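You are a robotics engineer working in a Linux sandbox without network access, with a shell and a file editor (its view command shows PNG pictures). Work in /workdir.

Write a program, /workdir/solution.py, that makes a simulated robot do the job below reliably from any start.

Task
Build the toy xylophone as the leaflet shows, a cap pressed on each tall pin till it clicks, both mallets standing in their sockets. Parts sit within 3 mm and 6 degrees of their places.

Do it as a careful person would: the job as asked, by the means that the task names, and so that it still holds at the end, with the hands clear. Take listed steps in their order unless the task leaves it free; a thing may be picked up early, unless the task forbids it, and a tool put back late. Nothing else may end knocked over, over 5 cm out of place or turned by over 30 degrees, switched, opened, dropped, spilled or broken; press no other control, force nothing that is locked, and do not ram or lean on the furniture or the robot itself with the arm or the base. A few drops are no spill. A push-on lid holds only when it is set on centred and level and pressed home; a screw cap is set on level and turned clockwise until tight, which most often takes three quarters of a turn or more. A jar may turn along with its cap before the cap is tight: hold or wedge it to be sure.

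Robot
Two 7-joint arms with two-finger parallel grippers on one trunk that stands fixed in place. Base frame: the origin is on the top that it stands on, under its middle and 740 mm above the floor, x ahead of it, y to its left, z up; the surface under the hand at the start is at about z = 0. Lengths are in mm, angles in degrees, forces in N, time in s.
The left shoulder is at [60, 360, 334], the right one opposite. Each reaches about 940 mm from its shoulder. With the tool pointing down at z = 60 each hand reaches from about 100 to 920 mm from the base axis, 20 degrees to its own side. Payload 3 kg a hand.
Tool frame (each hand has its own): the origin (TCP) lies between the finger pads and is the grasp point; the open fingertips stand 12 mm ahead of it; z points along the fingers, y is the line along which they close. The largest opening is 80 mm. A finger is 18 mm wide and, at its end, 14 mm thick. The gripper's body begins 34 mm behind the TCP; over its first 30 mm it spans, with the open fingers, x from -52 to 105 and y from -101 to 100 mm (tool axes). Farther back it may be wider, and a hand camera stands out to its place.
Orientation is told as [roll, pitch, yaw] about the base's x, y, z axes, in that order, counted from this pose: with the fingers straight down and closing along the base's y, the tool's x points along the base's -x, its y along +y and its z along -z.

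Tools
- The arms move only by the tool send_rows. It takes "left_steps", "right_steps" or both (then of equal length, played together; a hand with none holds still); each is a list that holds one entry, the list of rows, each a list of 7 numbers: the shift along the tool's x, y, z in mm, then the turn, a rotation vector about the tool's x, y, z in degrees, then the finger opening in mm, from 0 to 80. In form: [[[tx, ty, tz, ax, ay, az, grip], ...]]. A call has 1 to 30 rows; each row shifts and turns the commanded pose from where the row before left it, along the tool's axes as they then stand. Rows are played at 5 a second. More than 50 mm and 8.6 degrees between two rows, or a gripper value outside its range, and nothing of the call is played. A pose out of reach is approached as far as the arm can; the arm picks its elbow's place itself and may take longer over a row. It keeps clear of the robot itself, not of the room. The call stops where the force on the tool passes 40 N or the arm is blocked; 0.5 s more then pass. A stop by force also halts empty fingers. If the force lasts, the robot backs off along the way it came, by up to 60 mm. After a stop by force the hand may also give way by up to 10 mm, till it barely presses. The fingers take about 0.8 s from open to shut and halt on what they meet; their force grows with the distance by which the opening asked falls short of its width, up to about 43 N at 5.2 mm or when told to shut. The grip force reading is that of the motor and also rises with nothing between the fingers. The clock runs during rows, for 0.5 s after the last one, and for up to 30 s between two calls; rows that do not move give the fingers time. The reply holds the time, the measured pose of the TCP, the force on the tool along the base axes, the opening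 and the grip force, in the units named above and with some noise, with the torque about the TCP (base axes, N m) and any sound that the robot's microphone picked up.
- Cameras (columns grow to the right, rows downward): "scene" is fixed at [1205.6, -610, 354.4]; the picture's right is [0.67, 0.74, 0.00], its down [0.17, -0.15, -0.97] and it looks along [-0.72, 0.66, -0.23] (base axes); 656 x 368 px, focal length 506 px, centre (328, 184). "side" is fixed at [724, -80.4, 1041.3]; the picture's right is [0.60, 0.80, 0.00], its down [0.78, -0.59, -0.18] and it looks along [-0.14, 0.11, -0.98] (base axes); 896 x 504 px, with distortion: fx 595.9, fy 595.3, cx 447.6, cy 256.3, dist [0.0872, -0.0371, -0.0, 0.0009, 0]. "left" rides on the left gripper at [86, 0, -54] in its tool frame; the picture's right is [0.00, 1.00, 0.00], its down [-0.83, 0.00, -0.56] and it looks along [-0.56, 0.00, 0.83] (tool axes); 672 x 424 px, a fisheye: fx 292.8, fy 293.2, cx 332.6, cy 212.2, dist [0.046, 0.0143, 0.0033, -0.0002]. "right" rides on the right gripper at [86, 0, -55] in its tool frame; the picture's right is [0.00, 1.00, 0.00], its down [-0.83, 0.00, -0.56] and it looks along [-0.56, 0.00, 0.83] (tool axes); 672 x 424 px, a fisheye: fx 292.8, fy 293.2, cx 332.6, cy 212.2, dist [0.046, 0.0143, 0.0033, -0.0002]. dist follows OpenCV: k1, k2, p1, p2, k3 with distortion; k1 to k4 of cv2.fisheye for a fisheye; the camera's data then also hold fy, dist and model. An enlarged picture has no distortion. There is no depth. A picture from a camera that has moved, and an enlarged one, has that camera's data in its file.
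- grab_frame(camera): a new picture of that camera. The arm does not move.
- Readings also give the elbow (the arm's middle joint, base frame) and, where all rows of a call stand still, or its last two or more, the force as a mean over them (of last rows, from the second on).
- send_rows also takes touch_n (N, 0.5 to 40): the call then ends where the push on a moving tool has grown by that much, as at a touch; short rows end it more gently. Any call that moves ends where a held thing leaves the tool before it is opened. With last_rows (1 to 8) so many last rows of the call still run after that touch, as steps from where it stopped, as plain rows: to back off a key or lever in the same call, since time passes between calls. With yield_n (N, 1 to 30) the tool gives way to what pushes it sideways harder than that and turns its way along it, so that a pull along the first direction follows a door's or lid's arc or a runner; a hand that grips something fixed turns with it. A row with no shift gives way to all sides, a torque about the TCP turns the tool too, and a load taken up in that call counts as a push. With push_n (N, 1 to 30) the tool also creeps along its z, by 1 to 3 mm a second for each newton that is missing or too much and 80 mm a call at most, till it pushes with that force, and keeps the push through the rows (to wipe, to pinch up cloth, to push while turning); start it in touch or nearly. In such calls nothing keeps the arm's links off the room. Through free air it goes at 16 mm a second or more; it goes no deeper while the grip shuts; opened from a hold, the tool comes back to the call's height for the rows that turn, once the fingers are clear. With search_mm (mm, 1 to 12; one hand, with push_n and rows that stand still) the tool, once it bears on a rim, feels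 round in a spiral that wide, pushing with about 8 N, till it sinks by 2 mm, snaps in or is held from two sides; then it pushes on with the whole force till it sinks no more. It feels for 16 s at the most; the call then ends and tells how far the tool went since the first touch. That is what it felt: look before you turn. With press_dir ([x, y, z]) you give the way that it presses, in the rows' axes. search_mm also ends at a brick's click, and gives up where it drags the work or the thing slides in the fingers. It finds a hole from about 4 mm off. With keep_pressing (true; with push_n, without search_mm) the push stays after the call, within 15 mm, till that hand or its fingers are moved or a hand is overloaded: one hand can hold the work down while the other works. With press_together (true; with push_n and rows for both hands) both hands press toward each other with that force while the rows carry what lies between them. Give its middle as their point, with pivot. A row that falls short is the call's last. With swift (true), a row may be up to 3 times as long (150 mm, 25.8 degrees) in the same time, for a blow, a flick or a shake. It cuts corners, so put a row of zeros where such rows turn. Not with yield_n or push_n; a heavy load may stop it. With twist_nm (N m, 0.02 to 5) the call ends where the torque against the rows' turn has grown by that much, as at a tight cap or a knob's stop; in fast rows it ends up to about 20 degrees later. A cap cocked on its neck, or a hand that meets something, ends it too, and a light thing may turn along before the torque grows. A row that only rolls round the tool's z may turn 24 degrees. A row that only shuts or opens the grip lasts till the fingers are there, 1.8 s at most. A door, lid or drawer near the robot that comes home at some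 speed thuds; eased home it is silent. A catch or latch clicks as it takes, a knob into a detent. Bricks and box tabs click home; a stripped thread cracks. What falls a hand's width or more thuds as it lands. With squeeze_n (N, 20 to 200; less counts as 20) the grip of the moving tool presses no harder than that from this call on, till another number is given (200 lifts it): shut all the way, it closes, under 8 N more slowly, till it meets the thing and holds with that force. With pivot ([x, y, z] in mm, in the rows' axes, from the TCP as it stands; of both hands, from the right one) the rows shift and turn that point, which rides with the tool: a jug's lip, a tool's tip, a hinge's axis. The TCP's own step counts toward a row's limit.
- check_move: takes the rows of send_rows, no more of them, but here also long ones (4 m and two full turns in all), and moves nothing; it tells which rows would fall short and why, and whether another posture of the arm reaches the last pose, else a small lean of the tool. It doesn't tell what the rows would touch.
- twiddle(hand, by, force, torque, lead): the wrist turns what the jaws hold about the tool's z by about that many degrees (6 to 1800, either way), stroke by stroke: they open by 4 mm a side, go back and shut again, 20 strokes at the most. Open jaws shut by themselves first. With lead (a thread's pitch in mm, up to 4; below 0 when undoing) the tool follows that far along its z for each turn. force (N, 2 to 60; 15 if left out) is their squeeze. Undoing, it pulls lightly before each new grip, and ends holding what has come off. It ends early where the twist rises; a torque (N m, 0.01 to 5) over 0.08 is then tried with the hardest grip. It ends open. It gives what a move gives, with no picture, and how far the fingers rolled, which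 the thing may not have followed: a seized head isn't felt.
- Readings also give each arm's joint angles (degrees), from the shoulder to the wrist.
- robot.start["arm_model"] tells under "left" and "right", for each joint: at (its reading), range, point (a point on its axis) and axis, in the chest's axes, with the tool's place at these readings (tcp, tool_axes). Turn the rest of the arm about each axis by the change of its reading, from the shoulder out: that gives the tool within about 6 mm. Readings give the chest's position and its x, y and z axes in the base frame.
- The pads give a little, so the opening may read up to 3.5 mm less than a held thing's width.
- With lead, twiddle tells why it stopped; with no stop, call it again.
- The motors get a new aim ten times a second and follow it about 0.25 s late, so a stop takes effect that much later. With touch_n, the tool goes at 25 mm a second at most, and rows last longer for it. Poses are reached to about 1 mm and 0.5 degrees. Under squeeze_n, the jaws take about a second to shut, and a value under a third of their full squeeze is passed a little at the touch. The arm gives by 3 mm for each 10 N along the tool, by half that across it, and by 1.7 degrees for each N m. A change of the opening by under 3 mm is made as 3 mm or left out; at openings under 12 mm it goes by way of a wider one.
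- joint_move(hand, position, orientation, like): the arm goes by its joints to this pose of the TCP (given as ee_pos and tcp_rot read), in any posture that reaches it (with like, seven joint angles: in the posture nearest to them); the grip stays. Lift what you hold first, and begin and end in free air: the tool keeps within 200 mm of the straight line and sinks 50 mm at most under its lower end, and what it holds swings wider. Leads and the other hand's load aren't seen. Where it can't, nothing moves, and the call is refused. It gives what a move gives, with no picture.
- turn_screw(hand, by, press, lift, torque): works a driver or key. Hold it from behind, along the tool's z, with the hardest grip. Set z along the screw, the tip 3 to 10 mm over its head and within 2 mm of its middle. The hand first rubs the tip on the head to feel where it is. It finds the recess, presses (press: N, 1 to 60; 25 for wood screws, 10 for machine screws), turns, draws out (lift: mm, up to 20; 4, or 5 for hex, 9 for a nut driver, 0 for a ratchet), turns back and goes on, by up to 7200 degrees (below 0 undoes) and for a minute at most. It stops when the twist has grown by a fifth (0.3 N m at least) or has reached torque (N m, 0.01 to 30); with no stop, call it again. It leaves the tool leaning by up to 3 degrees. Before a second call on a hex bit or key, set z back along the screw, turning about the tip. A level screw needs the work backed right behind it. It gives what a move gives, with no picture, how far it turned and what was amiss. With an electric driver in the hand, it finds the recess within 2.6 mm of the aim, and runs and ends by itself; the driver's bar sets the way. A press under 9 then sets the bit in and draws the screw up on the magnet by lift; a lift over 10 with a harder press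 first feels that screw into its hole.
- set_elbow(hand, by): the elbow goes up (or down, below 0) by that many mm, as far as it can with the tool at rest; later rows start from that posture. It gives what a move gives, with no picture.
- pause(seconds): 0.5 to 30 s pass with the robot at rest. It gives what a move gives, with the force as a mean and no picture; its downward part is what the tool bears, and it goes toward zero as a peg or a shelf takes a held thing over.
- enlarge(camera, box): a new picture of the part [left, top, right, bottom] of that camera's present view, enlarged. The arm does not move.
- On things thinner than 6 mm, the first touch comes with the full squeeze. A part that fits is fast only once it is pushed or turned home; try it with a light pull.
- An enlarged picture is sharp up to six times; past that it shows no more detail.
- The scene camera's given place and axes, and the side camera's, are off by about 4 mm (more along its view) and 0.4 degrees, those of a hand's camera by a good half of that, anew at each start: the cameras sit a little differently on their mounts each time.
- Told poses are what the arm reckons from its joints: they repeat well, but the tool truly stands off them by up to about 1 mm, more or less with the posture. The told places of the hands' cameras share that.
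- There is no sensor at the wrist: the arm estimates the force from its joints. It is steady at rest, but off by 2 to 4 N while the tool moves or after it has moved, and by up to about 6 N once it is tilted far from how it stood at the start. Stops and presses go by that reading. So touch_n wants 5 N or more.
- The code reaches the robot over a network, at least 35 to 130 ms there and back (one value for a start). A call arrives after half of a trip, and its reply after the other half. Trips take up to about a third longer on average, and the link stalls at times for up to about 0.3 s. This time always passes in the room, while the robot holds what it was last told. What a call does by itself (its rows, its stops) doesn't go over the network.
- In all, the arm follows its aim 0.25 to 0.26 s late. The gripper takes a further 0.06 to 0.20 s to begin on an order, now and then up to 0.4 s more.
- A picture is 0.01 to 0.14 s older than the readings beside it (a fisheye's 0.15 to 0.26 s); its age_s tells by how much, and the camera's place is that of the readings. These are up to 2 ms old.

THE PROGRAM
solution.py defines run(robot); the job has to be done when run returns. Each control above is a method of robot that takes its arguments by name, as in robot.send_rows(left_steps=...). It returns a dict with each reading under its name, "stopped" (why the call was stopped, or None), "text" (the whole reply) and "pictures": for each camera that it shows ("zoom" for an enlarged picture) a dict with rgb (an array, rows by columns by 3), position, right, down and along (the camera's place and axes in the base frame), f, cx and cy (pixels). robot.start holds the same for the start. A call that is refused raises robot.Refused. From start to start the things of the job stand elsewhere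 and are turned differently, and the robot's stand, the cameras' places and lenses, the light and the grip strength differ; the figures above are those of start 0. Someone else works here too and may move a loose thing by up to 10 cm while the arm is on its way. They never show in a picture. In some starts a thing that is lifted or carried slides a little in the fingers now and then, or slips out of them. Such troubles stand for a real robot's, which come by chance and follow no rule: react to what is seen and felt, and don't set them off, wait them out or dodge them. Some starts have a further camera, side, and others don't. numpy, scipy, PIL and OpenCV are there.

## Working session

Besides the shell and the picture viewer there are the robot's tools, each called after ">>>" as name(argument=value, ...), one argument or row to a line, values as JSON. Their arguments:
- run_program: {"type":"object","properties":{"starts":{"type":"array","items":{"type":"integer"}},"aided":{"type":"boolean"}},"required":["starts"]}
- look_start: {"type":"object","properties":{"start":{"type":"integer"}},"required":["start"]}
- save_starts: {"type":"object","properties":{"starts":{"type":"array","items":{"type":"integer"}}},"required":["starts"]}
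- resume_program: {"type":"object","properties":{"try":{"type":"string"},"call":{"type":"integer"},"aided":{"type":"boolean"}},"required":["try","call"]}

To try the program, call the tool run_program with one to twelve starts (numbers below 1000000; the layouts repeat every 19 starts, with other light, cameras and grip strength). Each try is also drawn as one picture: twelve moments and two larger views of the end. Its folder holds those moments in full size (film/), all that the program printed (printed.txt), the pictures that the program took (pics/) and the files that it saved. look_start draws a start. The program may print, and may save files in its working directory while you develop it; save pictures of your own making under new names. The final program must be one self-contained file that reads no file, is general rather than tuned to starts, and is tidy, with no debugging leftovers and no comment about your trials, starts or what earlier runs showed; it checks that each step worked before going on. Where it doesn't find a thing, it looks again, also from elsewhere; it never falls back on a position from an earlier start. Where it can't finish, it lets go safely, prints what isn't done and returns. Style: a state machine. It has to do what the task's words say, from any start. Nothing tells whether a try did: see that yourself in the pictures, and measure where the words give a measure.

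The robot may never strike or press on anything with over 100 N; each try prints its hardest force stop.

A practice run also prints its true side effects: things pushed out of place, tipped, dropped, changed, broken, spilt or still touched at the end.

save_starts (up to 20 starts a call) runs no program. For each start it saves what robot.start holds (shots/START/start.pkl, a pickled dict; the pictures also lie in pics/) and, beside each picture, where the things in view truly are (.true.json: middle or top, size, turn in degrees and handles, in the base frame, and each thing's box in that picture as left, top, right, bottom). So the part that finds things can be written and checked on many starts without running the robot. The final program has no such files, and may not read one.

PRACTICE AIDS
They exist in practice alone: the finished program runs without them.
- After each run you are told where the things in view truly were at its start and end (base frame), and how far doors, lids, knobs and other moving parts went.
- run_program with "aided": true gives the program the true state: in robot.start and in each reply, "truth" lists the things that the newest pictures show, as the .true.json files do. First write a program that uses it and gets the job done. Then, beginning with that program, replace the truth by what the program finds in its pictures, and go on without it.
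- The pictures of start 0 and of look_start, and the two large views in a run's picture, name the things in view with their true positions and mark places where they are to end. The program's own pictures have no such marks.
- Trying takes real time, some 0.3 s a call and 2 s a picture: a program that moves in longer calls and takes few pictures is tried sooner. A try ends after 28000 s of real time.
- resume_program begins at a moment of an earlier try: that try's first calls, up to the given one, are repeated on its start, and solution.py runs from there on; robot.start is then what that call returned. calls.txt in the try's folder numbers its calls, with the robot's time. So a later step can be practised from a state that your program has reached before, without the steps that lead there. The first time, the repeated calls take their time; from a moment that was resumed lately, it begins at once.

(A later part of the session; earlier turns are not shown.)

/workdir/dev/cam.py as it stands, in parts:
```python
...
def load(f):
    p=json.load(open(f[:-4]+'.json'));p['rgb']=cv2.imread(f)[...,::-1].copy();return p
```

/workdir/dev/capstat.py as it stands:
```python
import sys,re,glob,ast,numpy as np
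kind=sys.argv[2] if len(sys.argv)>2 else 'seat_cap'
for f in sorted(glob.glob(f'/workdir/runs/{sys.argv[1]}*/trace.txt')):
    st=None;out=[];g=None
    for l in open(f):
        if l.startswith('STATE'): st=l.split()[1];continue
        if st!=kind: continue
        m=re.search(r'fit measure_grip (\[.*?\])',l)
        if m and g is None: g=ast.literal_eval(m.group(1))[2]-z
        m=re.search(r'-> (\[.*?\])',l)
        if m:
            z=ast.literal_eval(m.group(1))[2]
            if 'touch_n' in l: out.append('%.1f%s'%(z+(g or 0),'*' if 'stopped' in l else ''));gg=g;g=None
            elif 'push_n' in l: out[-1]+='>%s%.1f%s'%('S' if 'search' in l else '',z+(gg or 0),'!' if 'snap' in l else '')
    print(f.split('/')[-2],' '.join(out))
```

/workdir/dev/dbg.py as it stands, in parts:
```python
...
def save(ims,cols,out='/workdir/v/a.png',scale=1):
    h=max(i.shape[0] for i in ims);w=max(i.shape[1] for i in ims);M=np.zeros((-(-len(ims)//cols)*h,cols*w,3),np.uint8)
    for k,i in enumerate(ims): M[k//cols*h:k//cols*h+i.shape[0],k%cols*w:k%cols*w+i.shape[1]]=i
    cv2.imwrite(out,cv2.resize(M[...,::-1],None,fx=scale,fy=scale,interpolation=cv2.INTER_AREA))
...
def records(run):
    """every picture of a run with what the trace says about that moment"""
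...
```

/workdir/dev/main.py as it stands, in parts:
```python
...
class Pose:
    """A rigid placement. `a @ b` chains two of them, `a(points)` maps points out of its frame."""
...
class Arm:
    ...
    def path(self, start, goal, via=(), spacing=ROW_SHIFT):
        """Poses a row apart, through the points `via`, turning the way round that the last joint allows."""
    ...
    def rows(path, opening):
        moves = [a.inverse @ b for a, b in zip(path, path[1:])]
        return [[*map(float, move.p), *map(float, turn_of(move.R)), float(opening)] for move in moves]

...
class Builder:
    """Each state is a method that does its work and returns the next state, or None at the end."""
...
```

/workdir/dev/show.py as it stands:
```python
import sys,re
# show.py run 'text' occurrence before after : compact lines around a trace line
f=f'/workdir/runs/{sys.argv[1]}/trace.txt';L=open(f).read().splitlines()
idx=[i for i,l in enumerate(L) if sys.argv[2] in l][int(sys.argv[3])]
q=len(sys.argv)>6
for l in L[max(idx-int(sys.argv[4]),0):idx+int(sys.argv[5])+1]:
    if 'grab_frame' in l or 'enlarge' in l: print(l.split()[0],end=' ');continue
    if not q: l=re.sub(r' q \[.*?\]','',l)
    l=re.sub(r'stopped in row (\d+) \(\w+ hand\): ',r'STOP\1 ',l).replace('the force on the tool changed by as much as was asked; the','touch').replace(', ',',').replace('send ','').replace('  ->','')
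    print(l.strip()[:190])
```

```bash
cd /workdir && python3 dev/show.py 022_start50 'TROUBLE' 2 26 3 | cut -c1-150; ls runs/022_start50/pics | tail -8; cat dev/mont.py; sed -n 1,60p dev/dbg.py
```

```text
#597 l 2 [469.8,24.8,28.7] [0.4,0.1,-90.0] w 28.4 F [0.5,0.7,0.1]
#598 l 2 [470.3,23.7,30.0] [-0.1,0.3,-90.0] w 28.4 F [0.0,0.8,0.7]
#599 l 2 [470.7,24.7,28.8] [-0.3,-0.1,-90.0] w 28.4 F [0.0,0.5,0.9]
#600 l 5 {'touch_n': 7} -> [470.0,24.0,15.7] [0.2,-0.3,-90.0] w 28.4 F [-0.4,1.1,-0.3]
#601 l 2 [469.9,24.0,15.6] [0.2,-0.3,-90.0] w 14.5 F [-0.4,1.2,-0.2]
#602 l 3 [469.8,24.1,30.5] [0.2,-0.3,-90.0] w 14.5 F [-1.3,0.4,0.4]
#603 l 3 [470.0,24.2,85.6] [0.2,-0.3,-90.0] w 14.5 F [1.0,0.6,-1.6]
STATE deliver a cap on the pink bar's tall pin left t=639 cpu=60
#604 fit find_in_hand [470.1,26.5,77.5] y90.0 t0.0 d [1.95,-0.04,-0.03] [-0.0,0.0,0.0] n33 s0.36 f0.64 b0.41
STATE seat_cap a cap on the pink bar's tall pin left t=639 cpu=60
#606 l 5 [616.9,-34.9,78.5] [0.0,-0.2,-94.9] w 14.5 F [0.4,1.3,1.3]
#607 fit find_in_hand [617.0,-33.3,70.4] y85.1 t0.2 d [1.25,-0.01,-0.03] [0.0,-0.0,-0.0] n34 s0.59 f0.65 b0.62
#608 fit track_frame [537.2,-141.4,0.0] y40.3 t0.0 d [-0.39,-0.99,0.0] [0.0,0.0,0.3] n441 s0.78 f0.94 b0.77
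#609 l 14 [617.9,-35.3,80.1] [0.2,-7.0,175.3] w 14.5 F [-1.2,-0.8,-0.1]
#610 fit find_in_hand [619.0,-36.0,71.7] y-4.7 t0.1 d [2.1,-0.04,-0.04] [-0.0,0.0,-0.0] n34 s0.47 f0.50 b0.43
#611 fit track_frame [535.9,-140.2,0.0] y40.0 t0.0 d [-0.23,1.69,0.0] [0.0,0.0,-0.3] n768 s0.93 f0.92 b0.83
#612 l 4 [619.2,-33.7,79.6] [-0.1,-23.7,175.0] w 14.5 F [-1.2,-0.6,-1.0]
#613 fit find_in_hand [615.5,-34.1,71.1] y-5.1 t0.4 d [-0.96,0.01,0.06] [-0.0,-0.0,-0.0] n34 s0.68 f0.68 b0.67
#614 fit track_frame [536.0,-140.3,0.0] y39.9 t0.0 d [0.05,-0.11,0.0] [0.0,0.0,-0.0] n704 s0.91 f0.98 b0.81
TROUBLE the cap and its seat do not keep still
STATE recover a cap on the pink bar's tall pin left t=647 cpu=61
#615 l 3 [619.2,-33.9,94.8] [-0.1,-23.7,175.0] w 14.5 F [-0.3,-0.1,-1.6]
#616 l 2 [619.3,-33.9,94.7] [-0.1,-23.7,175.0] w 14.5 F [-0.3,-0.1,-1.6]
663_left.json
663_left.png
666_zoom.json
666_zoom.png
667_zoom.json
667_zoom.png
668_zoom.json
668_zoom.png
import sys,cv2,numpy as np,pickle
def mont(files,out,cols=2,scale=1.0):
    ims=[cv2.imread(f) for f in files]
    ims=[cv2.resize(i,None,fx=scale,fy=scale,interpolation=cv2.INTER_AREA if scale<1 else cv2.INTER_CUBIC) for i in ims]
    h=max(i.shape[0] for i in ims); w=max(i.shape[1] for i in ims)
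    rows=(len(ims)+cols-1)//cols
    M=np.zeros((rows*h,cols*w,3),np.uint8)
    for k,i in enumerate(ims):
        r,c=divmod(k,cols); M[r*h:r*h+i.shape[0],c*w:c*w+i.shape[1]]=i
        cv2.putText(M,files[k][-28:],(c*w+3,r*h+14),0,0.45,(0,255,255),1)
    cv2.imwrite(out,M)
if __name__=='__main__':
    mont(sys.argv[4:],sys.argv[1],int(sys.argv[2]),float(sys.argv[3]))
import sys,json,glob,time;sys.path.insert(0,'/workdir/dev')
from main import *
NOM=Pose((86,0,-54),np.column_stack([(0,1,0),unit((-.83,0,-.56)),unit((-.56,0,.83))]))
def loadview(f,opening=26,mount=Pose()):
    p=json.load(open(f[:-4]+'.json'));p['rgb']=cv2.imread(f)[...,::-1].copy()
    cam=Pose(p['position'],np.column_stack([p[k] for k in("right","down","along")]))
    v=View(p,cam@NOM.inverse,opening,mount);v.tool=cam@NOM.inverse;return v
def canvas(v,z=2): return cv2.resize(np.clip(v.rgb,0,255).astype(np.uint8),None,fx=z,fy=z,interpolation=cv2.INTER_CUBIC)
def draw(im,v,solids,pose,covers=(),z=2,span=1):
    m,rk=v.ranking([s.at(pose) for s in solids],covers)
    for s,k in zip(solids,rk):
        e=find_edges(v,m,k,s,pose,span)
        if not len(e.points): continue
        ok=e.found&(abs(e.misfit(pose,Pose()))<.3+.7*e.scale)
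        for u,o in zip(v.pixels(pose(e.points)),ok):
            cv2.circle(im,tuple(np.round(((u+.5)*z-.5)*4).astype(int).tolist()),4,(0,255,0) if o else (255,0,255),-1,cv2.LINE_AA,2)
def save(ims,cols,out='/workdir/v/a.png',scale=1):
    h=max(i.shape[0] for i in ims);w=max(i.shape[1] for i in ims);M=np.zeros((-(-len(ims)//cols)*h,cols*w,3),np.uint8)
    for k,i in enumerate(ims): M[k//cols*h:k//cols*h+i.shape[0],k%cols*w:k%cols*w+i.shape[1]]=i
    cv2.imwrite(out,cv2.resize(M[...,::-1],None,fx=scale,fy=scale,interpolation=cv2.INTER_AREA))
import re,ast,os
def records(run):
    """every picture of a run with what the trace says about that moment"""
    d=f'/workdir/runs/{run}';fs=[f for f in sorted(glob.glob(d+'/pics/*.png'),key=lambda f:int(os.path.basename(f).split('_')[0])) if not os.path.basename(f).startswith('000')]
    out=[];tool={};op={};mount={'left':Pose(),'right':Pose()};st=words='';cam=None
    for i,l in enumerate(open(d+'/trace.txt')):
        if l.startswith('STATE'): m=re.match(r'STATE (\S+) (.*) (left|right) t=',l);st,words=m.group(1),m.group(2)
        m=re.match(r'  #\d+ (?:send|set_|join) (l|r) .*-> (\[.*?\]) (\[.*?\]) w (\S+)',l)
        if m:
            h={'l':'left','r':'right'}[m.group(1)];tool[h]=Pose(ast.literal_eval(m.group(2)),Rotation.from_euler('xyz',ast.literal_eval(m.group(3)),degrees=True).as_matrix()@DOWN);op[h]=float(m.group(4))
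        m=re.match(r'  #(\d+) (grab_frame|enlarge) (\w+)',l)
        if m:
            cam=m.group(3);out.append(dict(call=int(m.group(1)),file=fs[len(out)],state=st,words=words,arm=cam,tool=tool[cam],opening=op[cam],mount=mount[cam],zoom=m.group(2)=='enlarge',fits=[],after=[]))
        elif out:
            m=re.match(r'    fit (\S+) (\[.*?\]) y(\S+) .* s(\S+) f',l)
            if m: out[-1]['fits'].append((m.group(1),ast.literal_eval(m.group(2)),float(m.group(3)),float(m.group(4))))
            else: out[-1]['after'].append(l)
        m=re.search(r'mount \[(.*?)\] \[(.*?)\]',l)
        if m: mount[cam]=mount[cam]@Pose(np.array(m.group(1).split(),float),turn(*np.array(m.group(2).split(),float)))
    return out
def view_of(r):
    p=json.load(open(r['file'][:-4]+'.json'));p['rgb']=cv2.imread(r['file'])[...,::-1].copy()
    return View(p,r['tool'],r['opening'],r['mount'])
def scene_at(r,frame,plus=0):
    sc=Scene();sc.frame=frame
    k=[s.words for s in sc.steps].index(r['words'])+plus
    for s in sc.steps[:k]: s.done=True
    return sc
def frame_of(r):
    f=[f for f in r['fits'] if f[0]=='track_frame'][-1];return upright(*f[1],f[2])
```

```bash
cd /workdir/dev && cat > t20.py <<'EOF'
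from dbg import *
import sys
run=sys.argv[1];calls=[int(c) for c in sys.argv[2:]]
R=[r for r in records(run) if r['call'] in calls]
ims=[]
for r in R:
    im=cv2.imread(r['file'])[...,::-1].copy();im=cv2.resize(im,None,fx=420/im.shape[0],fy=420/im.shape[0],interpolation=cv2.INTER_AREA)
    cv2.putText(im,'%d %s'%(r['call'],r['state']),(4,16),0,.5,(255,255,0),1);ims.append(im)
save(ims,3)
EOF
python3 ../dev/show.py 022_start50 'TROUBLE' 2 40 0 | grep -n "fit grasp\|^#58\|^#59" | cut -c1-130; python3 t20.py 022_start50 558 561 589 593 594 595 604 607 610
```

```text
2:#588 l 5 [468.0,24.4,100.9] [-0.2,-0.2,-89.9] w 50.5 F [1.1,1.1,-1.1]
5:#589 #591 l 2 [470.2,24.6,100.7] [-0.1,0.3,-90.0] w 50.5 F [0.2,2.2,-0.6]
8:#592 l 4 [470.5,25.2,43.2] [0.2,-0.3,-90.0] w 28.4 F [0.0,0.3,0.7]
9:#593 fit grasp [470.2,24.4,7.5] y0.0 t0.0 d [0.5,-0.42,0.0] [0.0,0.0,0.0] n58 s0.41 f0.72 b0.33
10:#594 l 2 [469.6,23.9,33.6] [-0.1,0.3,-90.0] w 28.4 F [-0.8,-0.6,0.5]
11:#595 l 2 [470.0,24.6,31.0] [-0.3,-0.1,-89.9] w 28.4 F [1.9,-1.2,-0.1]
12:#596 l 2 [470.8,24.4,29.7] [0.2,-0.3,-90.0] w 28.4 F [0.1,0.9,0.6]
13:#597 l 2 [469.8,24.8,28.7] [0.4,0.1,-90.0] w 28.4 F [0.5,0.7,0.1]
14:#598 l 2 [470.3,23.7,30.0] [-0.1,0.3,-90.0] w 28.4 F [0.0,0.8,0.7]
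15:#599 l 2 [470.7,24.7,28.8] [-0.3,-0.1,-90.0] w 28.4 F [0.0,0.5,0.9]
```

View /workdir/v/a.png

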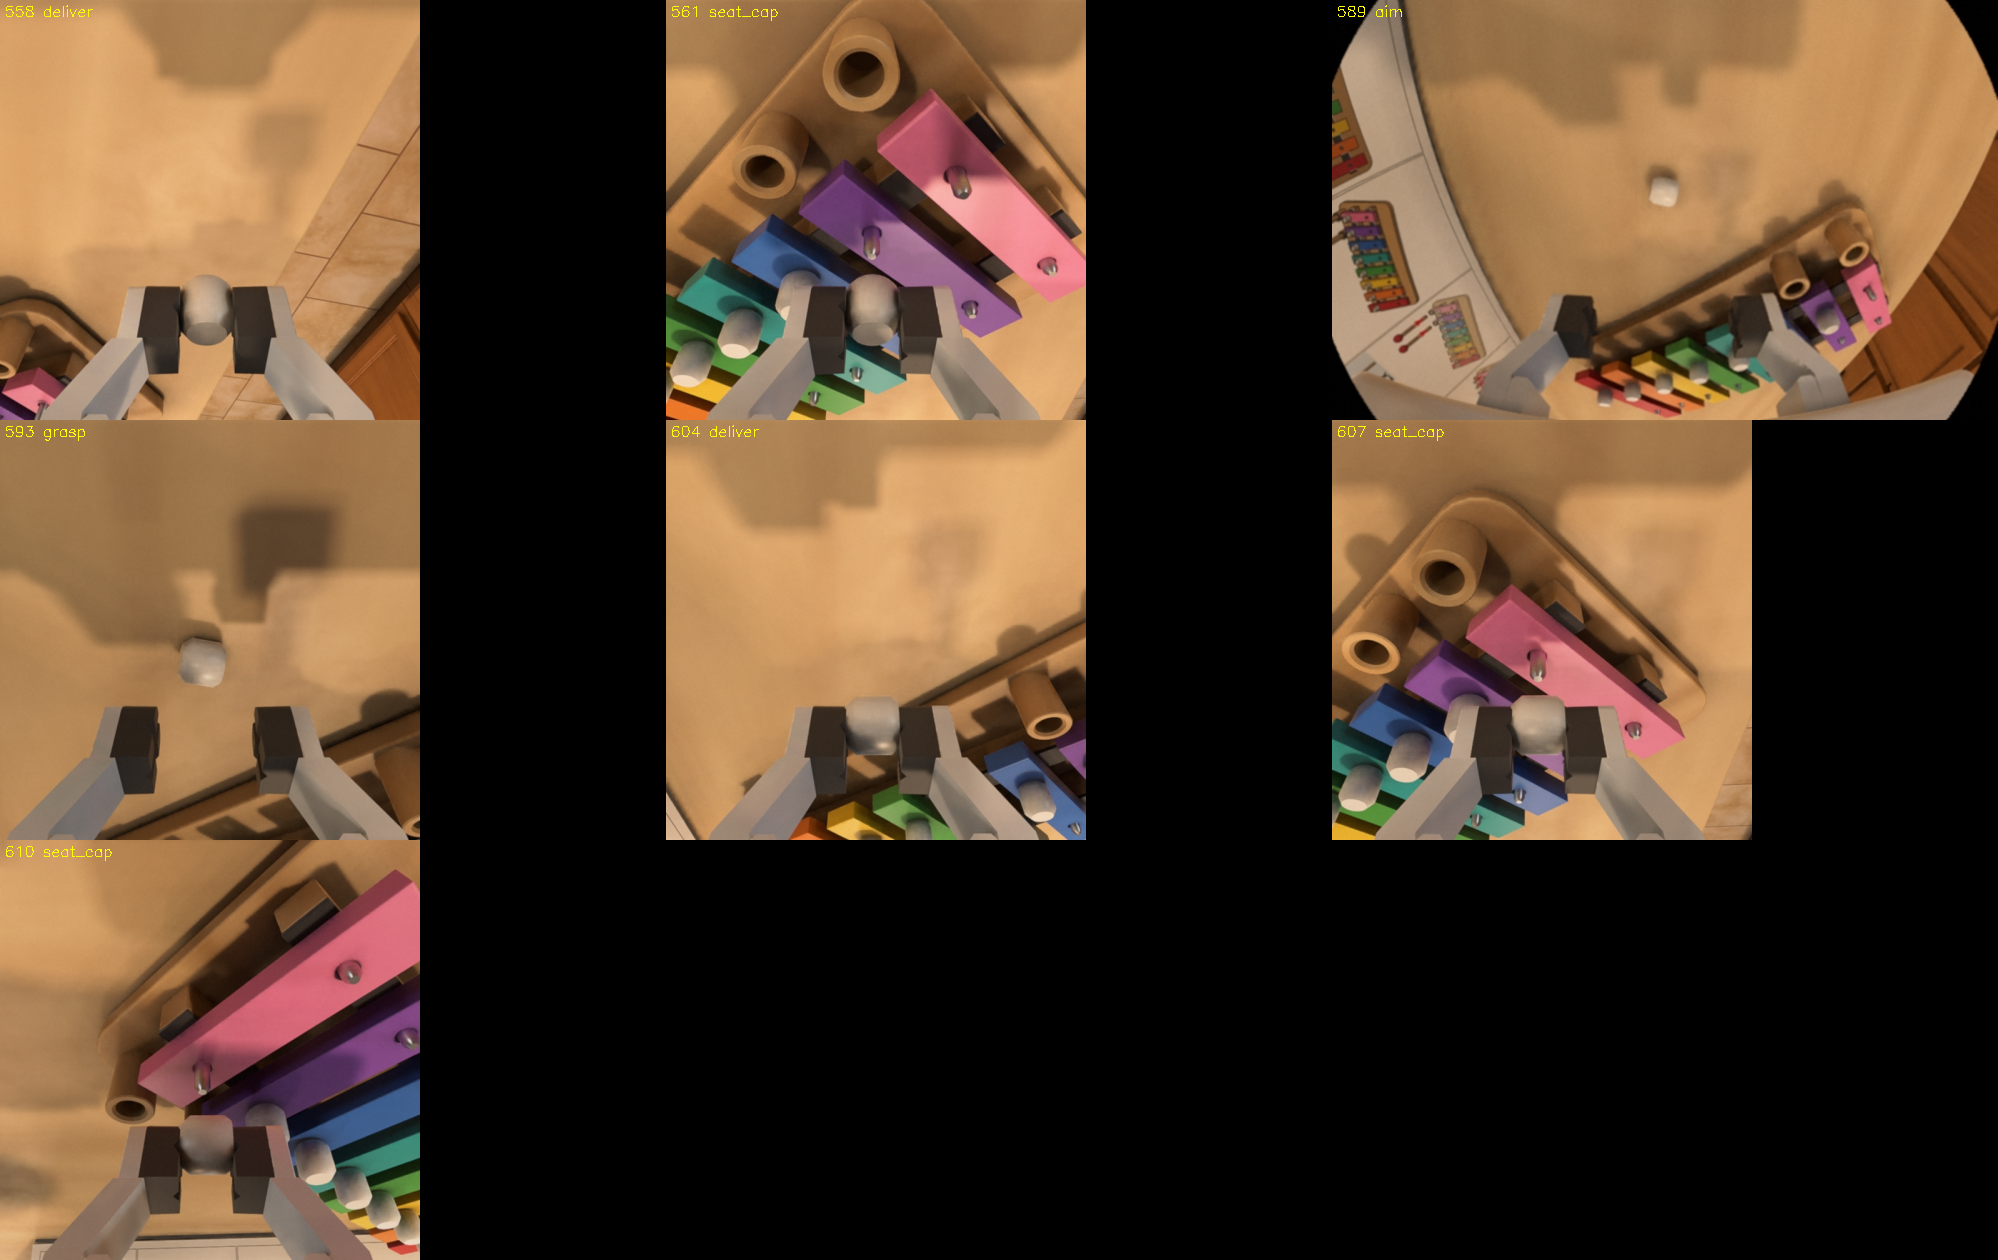

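```bash
cd /workdir && grep -B9 -A4 "TROUBLE.*blocked" runs/022_start56/trace.txt | cut -c1-210; grep "frame .* leaflet" runs/022_start56/trace.txt | cut -c1-110; echo; python3 dev/capstat.py 022 | grep "start47\|start42"; python3 dev/show.py 022_start56 'TROUBLE' 1 14 0 | cut -c1-130
```

```text
  #911 send r 4  -> [129.0, 171.1, 42.1] [-0.1, -3.2, -134.9] w 23.6 F [0.7, -0.2, 1.7] q [70, 30, 11, 127, -8, 27, -138]  
  #912 grab_frame right
    fit grasp [78.0, 120.9, 14.0] y45.2 t3.4 d [0.33, 0.28, 0.0] [0.0, 0.0, -0.0] n185 s0.92 f0.98 b0.88
  #913 send r 2  -> [128.1, 172.3, 32.2] [-0.1, -3.2, -134.8] w 23.6 F [0.8, -0.5, 0.6] q [70, 31, 11, 126, -9, 26, -137]  
  #914 send r 2  -> [129.3, 172.2, 30.0] [-0.2, -3.6, -134.8] w 23.6 F [0.4, 0.5, -0.2] q [70, 32, 11, 126, -9, 26, -138]  
  #915 send r 2  -> [128.4, 172.6, 27.8] [-0.2, -3.6, -134.8] w 23.6 F [0.7, 0.5, 0.0] q [70, 32, 11, 126, -9, 26, -138]  
  #916 send r 2  -> [128.9, 171.6, 28.7] [0.0, -2.9, -134.8] w 23.6 F [0.4, -0.4, 1.2] q [70, 32, 11, 126, -9, 25, -137]  
  #917 send r 2  -> [129.4, 171.3, 28.6] [-0.2, -3.6, -134.8] w 23.6 F [0.0, -0.8, 0.1] q [70, 32, 11, 126, -9, 26, -138]  
  #918 send r 2  -> [131.9, 172.9, 29.1] [-0.1, -3.5, -134.9] w 23.6 F [0.5, -0.5, -0.9] q [8, 90, 78, 119, -92, 79, -98] stopped in row 1 (right hand): the arm was blocked (upper arm on something outside); the
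TROUBLE stopped in row 1 (right hand): the arm was blocked (upper arm on something outside); the commanded pose is now the measured one
STATE recover a mallet in socket 1 right t=713 cpu=69
  #919 send r 3  -> [131.7, 172.4, 44.1] [-0.2, -3.5, -134.8] w 23.6 F [0.9, 0.3, 0.8] q [9, 85, 77, 120, -88, 77, -98]  
  #920 send r 3  -> [131.9, 172.5, 95.0] [-0.2, -3.5, -134.8] w 23.6 F [0.5, -0.9, 0.1] q [8, 79, 81, 121, -81, 77, -98]  
  #921 grab_frame right
    frame [510.2, -40.2, 0.0] y-173.6 t0.0 leaflet [334.6, -260.8, 0.0] y39.6 t0.0 [('red bar', [148.0, 135.0]
    frame [512.2, -40.3, 0.0] y-173.9 t0.0 leaflet [331.3, -257.3, 0.0] y39.3 t0.0 [('red bar', [148.0, 135.0]

022_start42 65.4*>S57.8>56.0! 64.9*>S57.8>56.4! 57.6>57.2 63.8*>S57.9>56.4! 56.9>55.6! 64.8*>S56.4! 56.7*>55.3! 57.3>55.7!
022_start47 57.9>57.5 57.6*>57.3 58.3*>58.0 58.1>57.7 57.1>55.8! 63.4*>S57.3>56.0! 64.1*>57.9>57.8 57.6>56.2!
fit find_in_hand [233.4,286.3,74.4] y43.3 t0.1 d [-0.94,0.39,-0.33] [-0.0,0.1,-0.3] n94 s0.99 f0.99 b0.96
STATE seat_bar the blue bar on its pins right t=313 cpu=34
#532 r 18 [457.5,-73.4,79.7] [-1.7,0.3,96.8] w 22.0 F [1.0,0.4,0.3]
#533 fit find_in_hand [455.0,-47.8,68.6] y-83.5 t1.9 d [0.51,-0.22,-0.11] [0.0,0.1,0.0] n95 s1.00 f1.00 b1.00
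#534 fit track_frame [511.9,-40.1,0.0] y-173.5 t0.0 d [-0.1,-0.63,0.0] [0.0,0.0,0.2] n906 s0.91 f0.97 b0.81
#535 r 2 [458.8,-71.7,73.6] [-1.7,0.3,96.8] w 22.0 F [0.7,-0.2,0.1]
#536 r 2 [458.9,-71.8,71.3] [-1.7,0.3,96.8] w 22.0 F [0.3,-0.6,0.3]
#537 r 2 [460.3,-71.9,69.7] [-2.1,0.1,96.4] w 22.0 F [0.2,-1.0,0.9]
#538 r 2 [458.6,-72.3,69.3] [-1.9,0.6,96.9] w 22.0 F [0.1,-0.8,-0.1]
#539 r 2 [459.3,-71.8,69.4] [-1.6,-0.1,96.9] w 22.0 F [0.8,0.5,-0.6]
#540 r 2 [459.4,-71.9,70.4] [-1.9,0.6,96.9] w 22.0 F [1.3,-0.7,-0.7]
#541 r 6 {'touch_n': 8} -> [458.9,-71.8,64.6] [-1.9,0.4,96.8] w 22.0 F [0.9,-0.5,-0.2] STOP4 touch commanded pose now l
TROUBLE the blue bar stands on a pin
```

```bash
cd /workdir && for r in 42 44 46 49; do echo == $r; grep -B14 "TROUBLE a finger" runs/022_start$r/trace.txt | grep "way \|fit grasp\|touch_n" | sed 's/ q \[.*//' | cut -c1-150; done; grep -B3 -A3 "TROUBLE no hand" runs/022_start49/trace.txt | cut -c1-200
```

```text
== 42
    way right cost 1.2 [377.2, -19.5, 15.5] y-15.0 t0.0 open 28.0 grip [0.0, 0.0, 8.0] y-15.0 t0.0
    fit grasp [376.7, -19.5, 7.5] y0.0 t0.0 d [-0.42, -0.06, 0.0] [0.0, 0.0, 0.0] n56 s0.89 f0.86 b0.83
  #575 send r 5 {'touch_n': 7} -> [377.0, -20.2, 21.6] [0.0, 0.0, 165.1] w 28.5 F [-1.9, -0.1, -0.9]
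== 44
    way left cost 21.3 [605.3, 242.2, 15.0] y179.7 t0.0 open 30.0 grip [0.0, 0.0, 10.0] y180.0 t0.0
    way left cost 27.6 [605.4, 240.7, 15.0] y179.9 t0.0 open 30.0 grip [0.0, 0.0, 10.0] y180.0 t0.0
    fit grasp [605.3, 238.7, 5.0] y-0.0 t0.0 d [-0.14, -0.07, 0.0] [0.0, 0.0, 0.1] n175 s0.98 f0.95 b0.93
  #304 send l 5 {'touch_n': 7} -> [605.5, 240.3, 22.3] [-0.1, -0.1, 0.1] w 30.4 F [-0.5, 0.6, 2.7]
== 46
    way right cost 14.7 [185.2, 115.3, 15.0] y-135.2 t0.0 open 30.0 grip [12.0, 0.0, 10.0] y180.0 t0.0
    way right cost 13.0 [184.7, 114.7, 15.0] y-135.1 t0.0 open 30.0 grip [12.0, 0.0, 10.0] y180.0 t0.0
    fit grasp [177.6, 104.7, 5.0] y44.8 t0.0 d [-0.15, -0.04, 0.0] [0.0, 0.0, -0.1] n197 s1.00 f1.00 b1.00
  #93 send r 5 {'touch_n': 7} -> [184.9, 114.7, 22.1] [0.1, 0.2, 44.8] w 30.0 F [-0.6, -1.1, -0.8]
    way right cost 12.5 [184.7, 114.8, 15.0] y-135.2 t0.0 open 30.0 grip [12.0, 0.0, 10.0] y180.0 t0.0
    way right cost 14.4 [184.6, 114.4, 15.0] y-135.2 t0.0 open 30.0 grip [12.0, 0.0, 10.0] y180.0 t0.0
    fit grasp [177.5, 105.0, 5.0] y44.8 t0.0 d [0.35, 0.29, 0.0] [0.0, 0.0, 0.0] n197 s1.00 f1.00 b1.00
  #107 send r 5 {'touch_n': 7} -> [184.6, 115.9, 22.0] [0.1, 0.0, 44.9] w 30.0 F [0.5, 0.6, 1.1]
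== 49
    way right cost 7.5 [593.1, 142.6, 15.0] y179.9 t0.0 open 30.0 grip [-12.0, 0.0, 10.0] y180.0 t0.0
    way right cost 5.1 [593.5, 141.6, 15.0] y-180.0 t0.0 open 30.0 grip [-12.0, 0.0, 10.0] y180.0 t0.0
    fit grasp [604.5, 140.0, 5.0] y0.1 t0.0 d [-1.03, 0.39, 0.0] [0.0, 0.0, 0.1] n175 s1.00 f0.95 b1.00
  #246 send r 5 {'touch_n': 7} -> [593.0, 142.1, 22.7] [-0.1, -0.1, 0.3] w 30.0 F [-0.5, 0.5, 2.4]
    way right cost 9.1 [592.7, 142.1, 15.0] y-179.9 t0.0 open 30.0 grip [-12.0, 0.0, 10.0] y180.0 t0.0
    way right cost 9.7 [592.8, 141.9, 15.0] y-180.0 t0.0 open 30.0 grip [-12.0, 0.0, 10.0] y180.0 t0.0
    fit grasp [604.4, 140.0, 5.0] y0.1 t0.0 d [-0.38, 0.09, 0.0] [0.0, 0.0, 0.1] n175 s1.00 f0.94 b1.00
  #261 send r 5 {'touch_n': 7} -> [593.3, 142.0, 22.6] [-0.2, 0.1, -0.1] w 30.0 F [0.2, 0.4, 0.9]
    fit offsets [549.8, -197.8, 35.1] y99.8 t0.2 d [0.56, -0.39, -2.88] [-0.1, -4.2, -0.5] n156 s1.00 f0.97 b1.00
    fit offsets [549.8, -197.5, 35.6] y99.8 t0.7 d [0.44, -0.39, -2.45] [-0.1, 3.3, -0.5] n156 s1.00 f0.97 b1.00
STATE choose the teal bar on its pins left t=206 cpu=24
TROUBLE no hand gets at the blue bar
STATE recover the blue bar on its pins left t=206 cpu=24
  #195 grab_frame left
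STATE choose the blue bar on its pins left t=206 cpu=25
```

```bash
cd /workdir/dev && python3 - <<'EOF'
import pickle
s=pickle.load(open('/workdir/shots/0/start.pkl','rb'))
print(s['arm_model']['right']['range'])
EOF
python3 show.py 022_start42 'TROUBLE a finger' 0 14 0 | cut -c1-100 | head -9; python3 t20.py 022_start42 566 567 568 569 570 571 578; grep -h "check " ../runs/022_start56/trace.txt | sed 's/#[0-9]* //; s/[0-9]\+/N/g' | sort | uniq -c | sort -rn | head -8; grep -n "  #9[01][0-9]" ../runs/022_start56/trace.txt | head -12 | cut -c1-220
```

```text
[[-164.0, 164.0], [-99.0, 99.0], [-164.0, 164.0], [6.0, 174.0], [-164.0, 164.0], [-33.0, 179.0], [-209.0, 119.0]]
#564 #566 r 2 [377.4,-19.5,100.1] [0.0,0.0,165.1] w 50.5 F [-0.9,-1.9,1.3]
way right cost 1.2 [377.2,-19.5,15.5] y-15.0 t0.0 open 28.0 grip [0.0,0.0,8.0] y-15.0 t0.0
STATE grasp a cap on the purple bar's tall pin right t=642 cpu=65
#567 r 4 [376.8,-19.2,43.5] [0.0,0.0,165.1] w 28.5 F [-1.2,-1.9,-0.4]
#568 fit grasp [376.7,-19.5,7.5] y0.0 t0.0 d [-0.42,-0.06,0.0] [0.0,0.0,0.0] n56 s0.89 f0.86 b0.83
#569 r 2 [376.5,-19.9,33.5] [0.0,0.0,164.6] w 28.5 F [-1.0,0.4,0.2]
#570 r 2 [376.9,-18.8,31.6] [0.0,0.0,165.1] w 28.5 F [-1.1,0.0,-0.9]
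#571 r 2 [376.7,-20.0,29.6] [0.0,0.0,165.1] w 28.5 F [-1.8,-0.8,0.9]
#572 r 2 [376.6,-20.0,29.6] [0.0,0.0,165.1] w 28.5 F [-1.8,-0.5,0.8]
     59   check right hand would fall short: row N (row N: the arm would meet the other arm; short by N.N mm and N.N degrees; another posture of the arm reaches the last pose)
     55   check right hand would fall short: row N (row N: the arm would meet the other arm; short by N.N mm and N.N degrees; no clear posture reaches the last pose from here; it does with the tool turned by [N.N
     16   check right hand would fall short: row N, N, N, N, N, N, N, N, N, N, N, N, N, N, N, N, N, N, N, N, N, N, N, N, N, N, N, N, N (row N: the arm would meet the other arm; short by N.N mm an
     14   check right hand would fall short: row N, N, N, N, N, N, N, N, N, N, N, N, N, N, N, N, N, N, N, N, N, N, N, N, N, N, N (row N: the arm would meet the other arm; short by N.N mm and N.N d
     12   check right hand would fall short: row N, N (row N: the arm would meet the other arm; short by N.N mm and N.N degrees; another posture of the arm reaches the last pose)
     11   check right hand would fall short: row N, N, N, N, N (row N: the arm would meet the other arm; short by N.N mm and N.N degrees; no clear posture reaches the last pose from here)
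     11   check right hand would fall short: row N, N, N (row N: the arm would meet the other arm; short by N.N mm and N.N degrees; no clear posture reaches the last pose from here; it does with the tool turned by [
     10   check right hand would fall short: row N, N, N (row N: the arm would meet the other arm; short by N.N mm and N.N degrees; another posture of the arm reaches the last pose)
1120:  #900 send r 5 {'push_n': 18} -> [386.1, -82.8, 56.3] [0.1, -0.6, 51.4] w 14.6 F [-8.2, -6.1, 19.8] q [45, 16, -3, 150, 5, 13, -15]  ['heard: snap']
1121:  #901 send r 2  -> [386.0, -82.9, 56.2] [0.1, -0.7, 51.4] w 24.5 F [1.0, -0.3, 0.7] q [44, 16, -3, 150, 5, 13, -15]  
1122:  #902 send r 3  -> [386.4, -82.3, 65.1] [0.1, -0.7, 51.4] w 24.5 F [1.9, -0.9, -0.3] q [45, 14, -4, 150, 4, 15, -14]  
1123:  #903 send r 3  -> [386.6, -82.1, 110.2] [0.1, -0.7, 51.4] w 24.5 F [0.1, 0.4, -0.1] q [45, 6, -4, 152, 2, 22, -13]  
1125:  #904 grab_frame right
1129:  #906 send r 24  -> [129.4, 172.0, 98.2] [0.1, -3.5, -134.8] w 49.6 F [-0.1, -0.2, 0.0] q [52, 25, 30, 127, -18, 35, -131]  
1130:  #907 set_ r 0 {'hand': 'right', 'by': 150} -> [129.4, 172.1, 98.4] [0.1, -3.5, -134.9] w 49.6 F [1.5, -0.1, 0.3] q [68, 22, 14, 128, -6, 34, -139]  
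1133:  #908 grab_frame right
1134:  #910 send r 2  -> [129.4, 172.1, 99.3] [0.1, -3.5, -134.8] w 49.6 F [1.5, 0.1, 0.3] q [67, 22, 14, 128, -6, 34, -139]  
1137:  #911 send r 4  -> [129.0, 171.1, 42.1] [-0.1, -3.2, -134.9] w 23.6 F [0.7, -0.2, 1.7] q [70, 30, 11, 127, -8, 27, -138]  
1138:  #912 grab_frame right
1140:  #913 send r 2  -> [128.1, 172.3, 32.2] [-0.1, -3.2, -134.8] w 23.6 F [0.8, -0.5, 0.6] q [70, 31, 11, 126, -9, 26, -137]  
```

View /workdir/v/a.png

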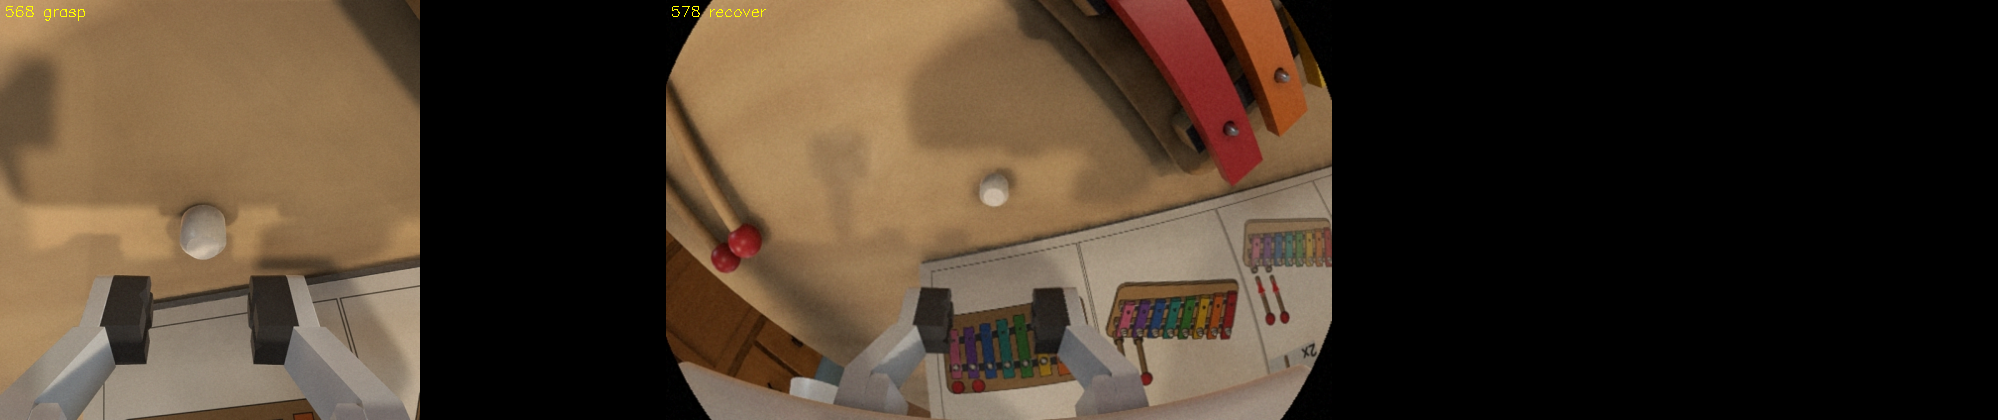

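```bash
cd /workdir && sed -n '915,919p' runs/022_start56/calls.txt && cat > dev/x6.py <<'EOF'


def run(robot):
    b=Builder(robot);L,R=b.arms
    print(R.pose.p,R.elbow)
    for d in ((0,0,0.1),(-1,1,0),(-3,0,0),(0,3,0),(-3,3,0),(-6,6,0),(-12,12,0),(3,-3,0),(0,0,-14),(-3,3,-14),(0,0,30)):
        g=Pose(R.pose.p+d,R.pose.R)
        r=robot.check_move(right_steps=[R.rows(R.path(R.pose,g,spacing=3),23)])
        print(d,r['text'][:260].replace('\n',' | '),[k for k in r if k not in robot.start])
    def show(tag,r): print(tag,r['t'],r['right_ee_pos'],r['right_elbow'],r['right_joint angles'],r['stopped'])
    show('elbow-',robot.set_elbow(hand='right',by=-30))
    for d in ((0,0,0.1),(-1,1,0),(-3,3,0),(-6,6,0),(0,0,-14)):
        g=Pose(R.pose.p+d,R.pose.R)
        print(d,robot.check_move(right_steps=[R.rows(R.path(R.pose,g,spacing=3),23)])['text'][:260].replace('\n',' | '))
EOF
cat dev/main.py dev/x6.py > solution.py
```

```text
915 706.6 s send_rows
916 707.7 s send_rows
917 708.7 s send_rows
918 712.6 s send_rows
919 713.8 s send_rows
```

>>> resume_program(
  try="022_start56",
  call=917,
)

```text
start 56: the program ran to its end; ended at 711 s after 17 calls; force stops 0; side effects: none; picture: runs/023_start56/film.png
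truly, at the start (base frame, mm): xylophone frame middle [512.0, -41.0, 26.0], turned -174.0 degrees; red xylophone bar middle [149.0, 134.0, 5.0], turned -45.0 degrees; orange xylophone bar middle [177.0, 106.0, 5.0], turned -45.0 degrees; yellow xylophone bar middle [212.0, 85.0, 5.0], turned -45.0 degrees; green xylophone bar middle [240.0, 57.0, 5.0], turned -45.0 degrees; teal xylophone bar middle [224.0, 348.0, 5.0], turned -44.0 degrees; blue xylophone bar middle [234.0, 287.0, 5.0], turned -47.0 degrees; purple xylophone bar middle [258.0, 244.0, 5.0], turned -45.0 degrees; pink xylophone bar middle [272.0, 201.0, 5.0], turned -45.0 degrees; xylophone mallet middle [121.0, 163.0, 10.0], turned -45.0 degrees; xylophone mallet middle [106.0, 238.0, 10.0], turned -38.0 degrees; pin cap middle [352.0, 147.0, 8.0], turned 105.0 degrees; pin cap middle [417.0, 186.0, 8.0], turned -114.0 degrees; pin cap middle [386.0, 106.0, 8.0], turned 150.0 degrees; pin cap middle [330.0, 252.0, 8.0], turned -57.0 degrees; pin cap middle [301.0, 153.0, 8.0], turned -178.0 degrees
truly, at the end (base frame, mm): xylophone frame middle [512.0, -40.0, 26.0], turned -174.0 degrees; red xylophone bar middle [641.0, -27.0, 35.0], turned 6.0 degrees; orange xylophone bar middle [604.0, -30.0, 35.0], turned -175.0 degrees; yellow xylophone bar middle [567.0, -34.0, 35.0], turned -174.0 degrees; green xylophone bar middle [531.0, -38.0, 35.0], turned 6.0 degrees; teal xylophone bar middle [494.0, -42.0, 35.0], turned -173.0 degrees; blue xylophone bar middle [457.0, -47.0, 35.0], turned -174.0 degrees; purple xylophone bar middle [420.0, -51.0, 35.0], turned 6.0 degrees; pink xylophone bar middle [383.0, -54.0, 35.0], turned 6.0 degrees; xylophone mallet middle [121.0, 163.0, 10.0],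 turned -45.0 degrees; xylophone mallet middle [106.0, 238.0, 10.0], turned -38.0 degrees; pin cap middle [497.0, -76.0, 49.0], turned 75.0 degrees; pin cap middle [534.0, -74.0, 49.0], turned -139.0 degrees; pin cap middle [608.0, -69.0, 49.0], turned 97.0 degrees; pin cap middle [386.0, -83.0, 49.0], turned -98.0 degrees; pin cap middle [460.0, -78.0, 49.0], turned 142.0 degrees
[129.3 171.4  28.5] [ 127.  -134.1  559.9]
(0, 0, 0.1) every row is in reach ['every row is in reach']
(-1, 1, 0) every row is in reach ['every row is in reach']
(-3, 0, 0) every row is in reach ['every row is in reach']
(0, 3, 0) every row is in reach ['every row is in reach']
(-3, 3, 0) every row is in reach ['every row is in reach']
(-6, 6, 0) every row is in reach ['every row is in reach']
(-12, 12, 0) every row is in reach ['every row is in reach']
(3, -3, 0) every row is in reach ['every row is in reach']
(0, 0, -14) every row is in reach ['every row is in reach']
(-3, 3, -14) every row is in reach ['every row is in reach']
(0, 0, 30) every row is in reach ['every row is in reach']
elbow- 710.6 [128.6, 171.3, 27.7] [215.0, -154.0, 535.0] [41.9, 39.8, 36.9, 123.7, -41.1, 32.9, -115.9] None
(0, 0, 0.1) every row is in reach
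(-1, 1, 0) every row is in reach
(-3, 3, 0) every row is in reach
(-6, 6, 0) every row is in reach
(0, 0, -14) every row is in reach
```

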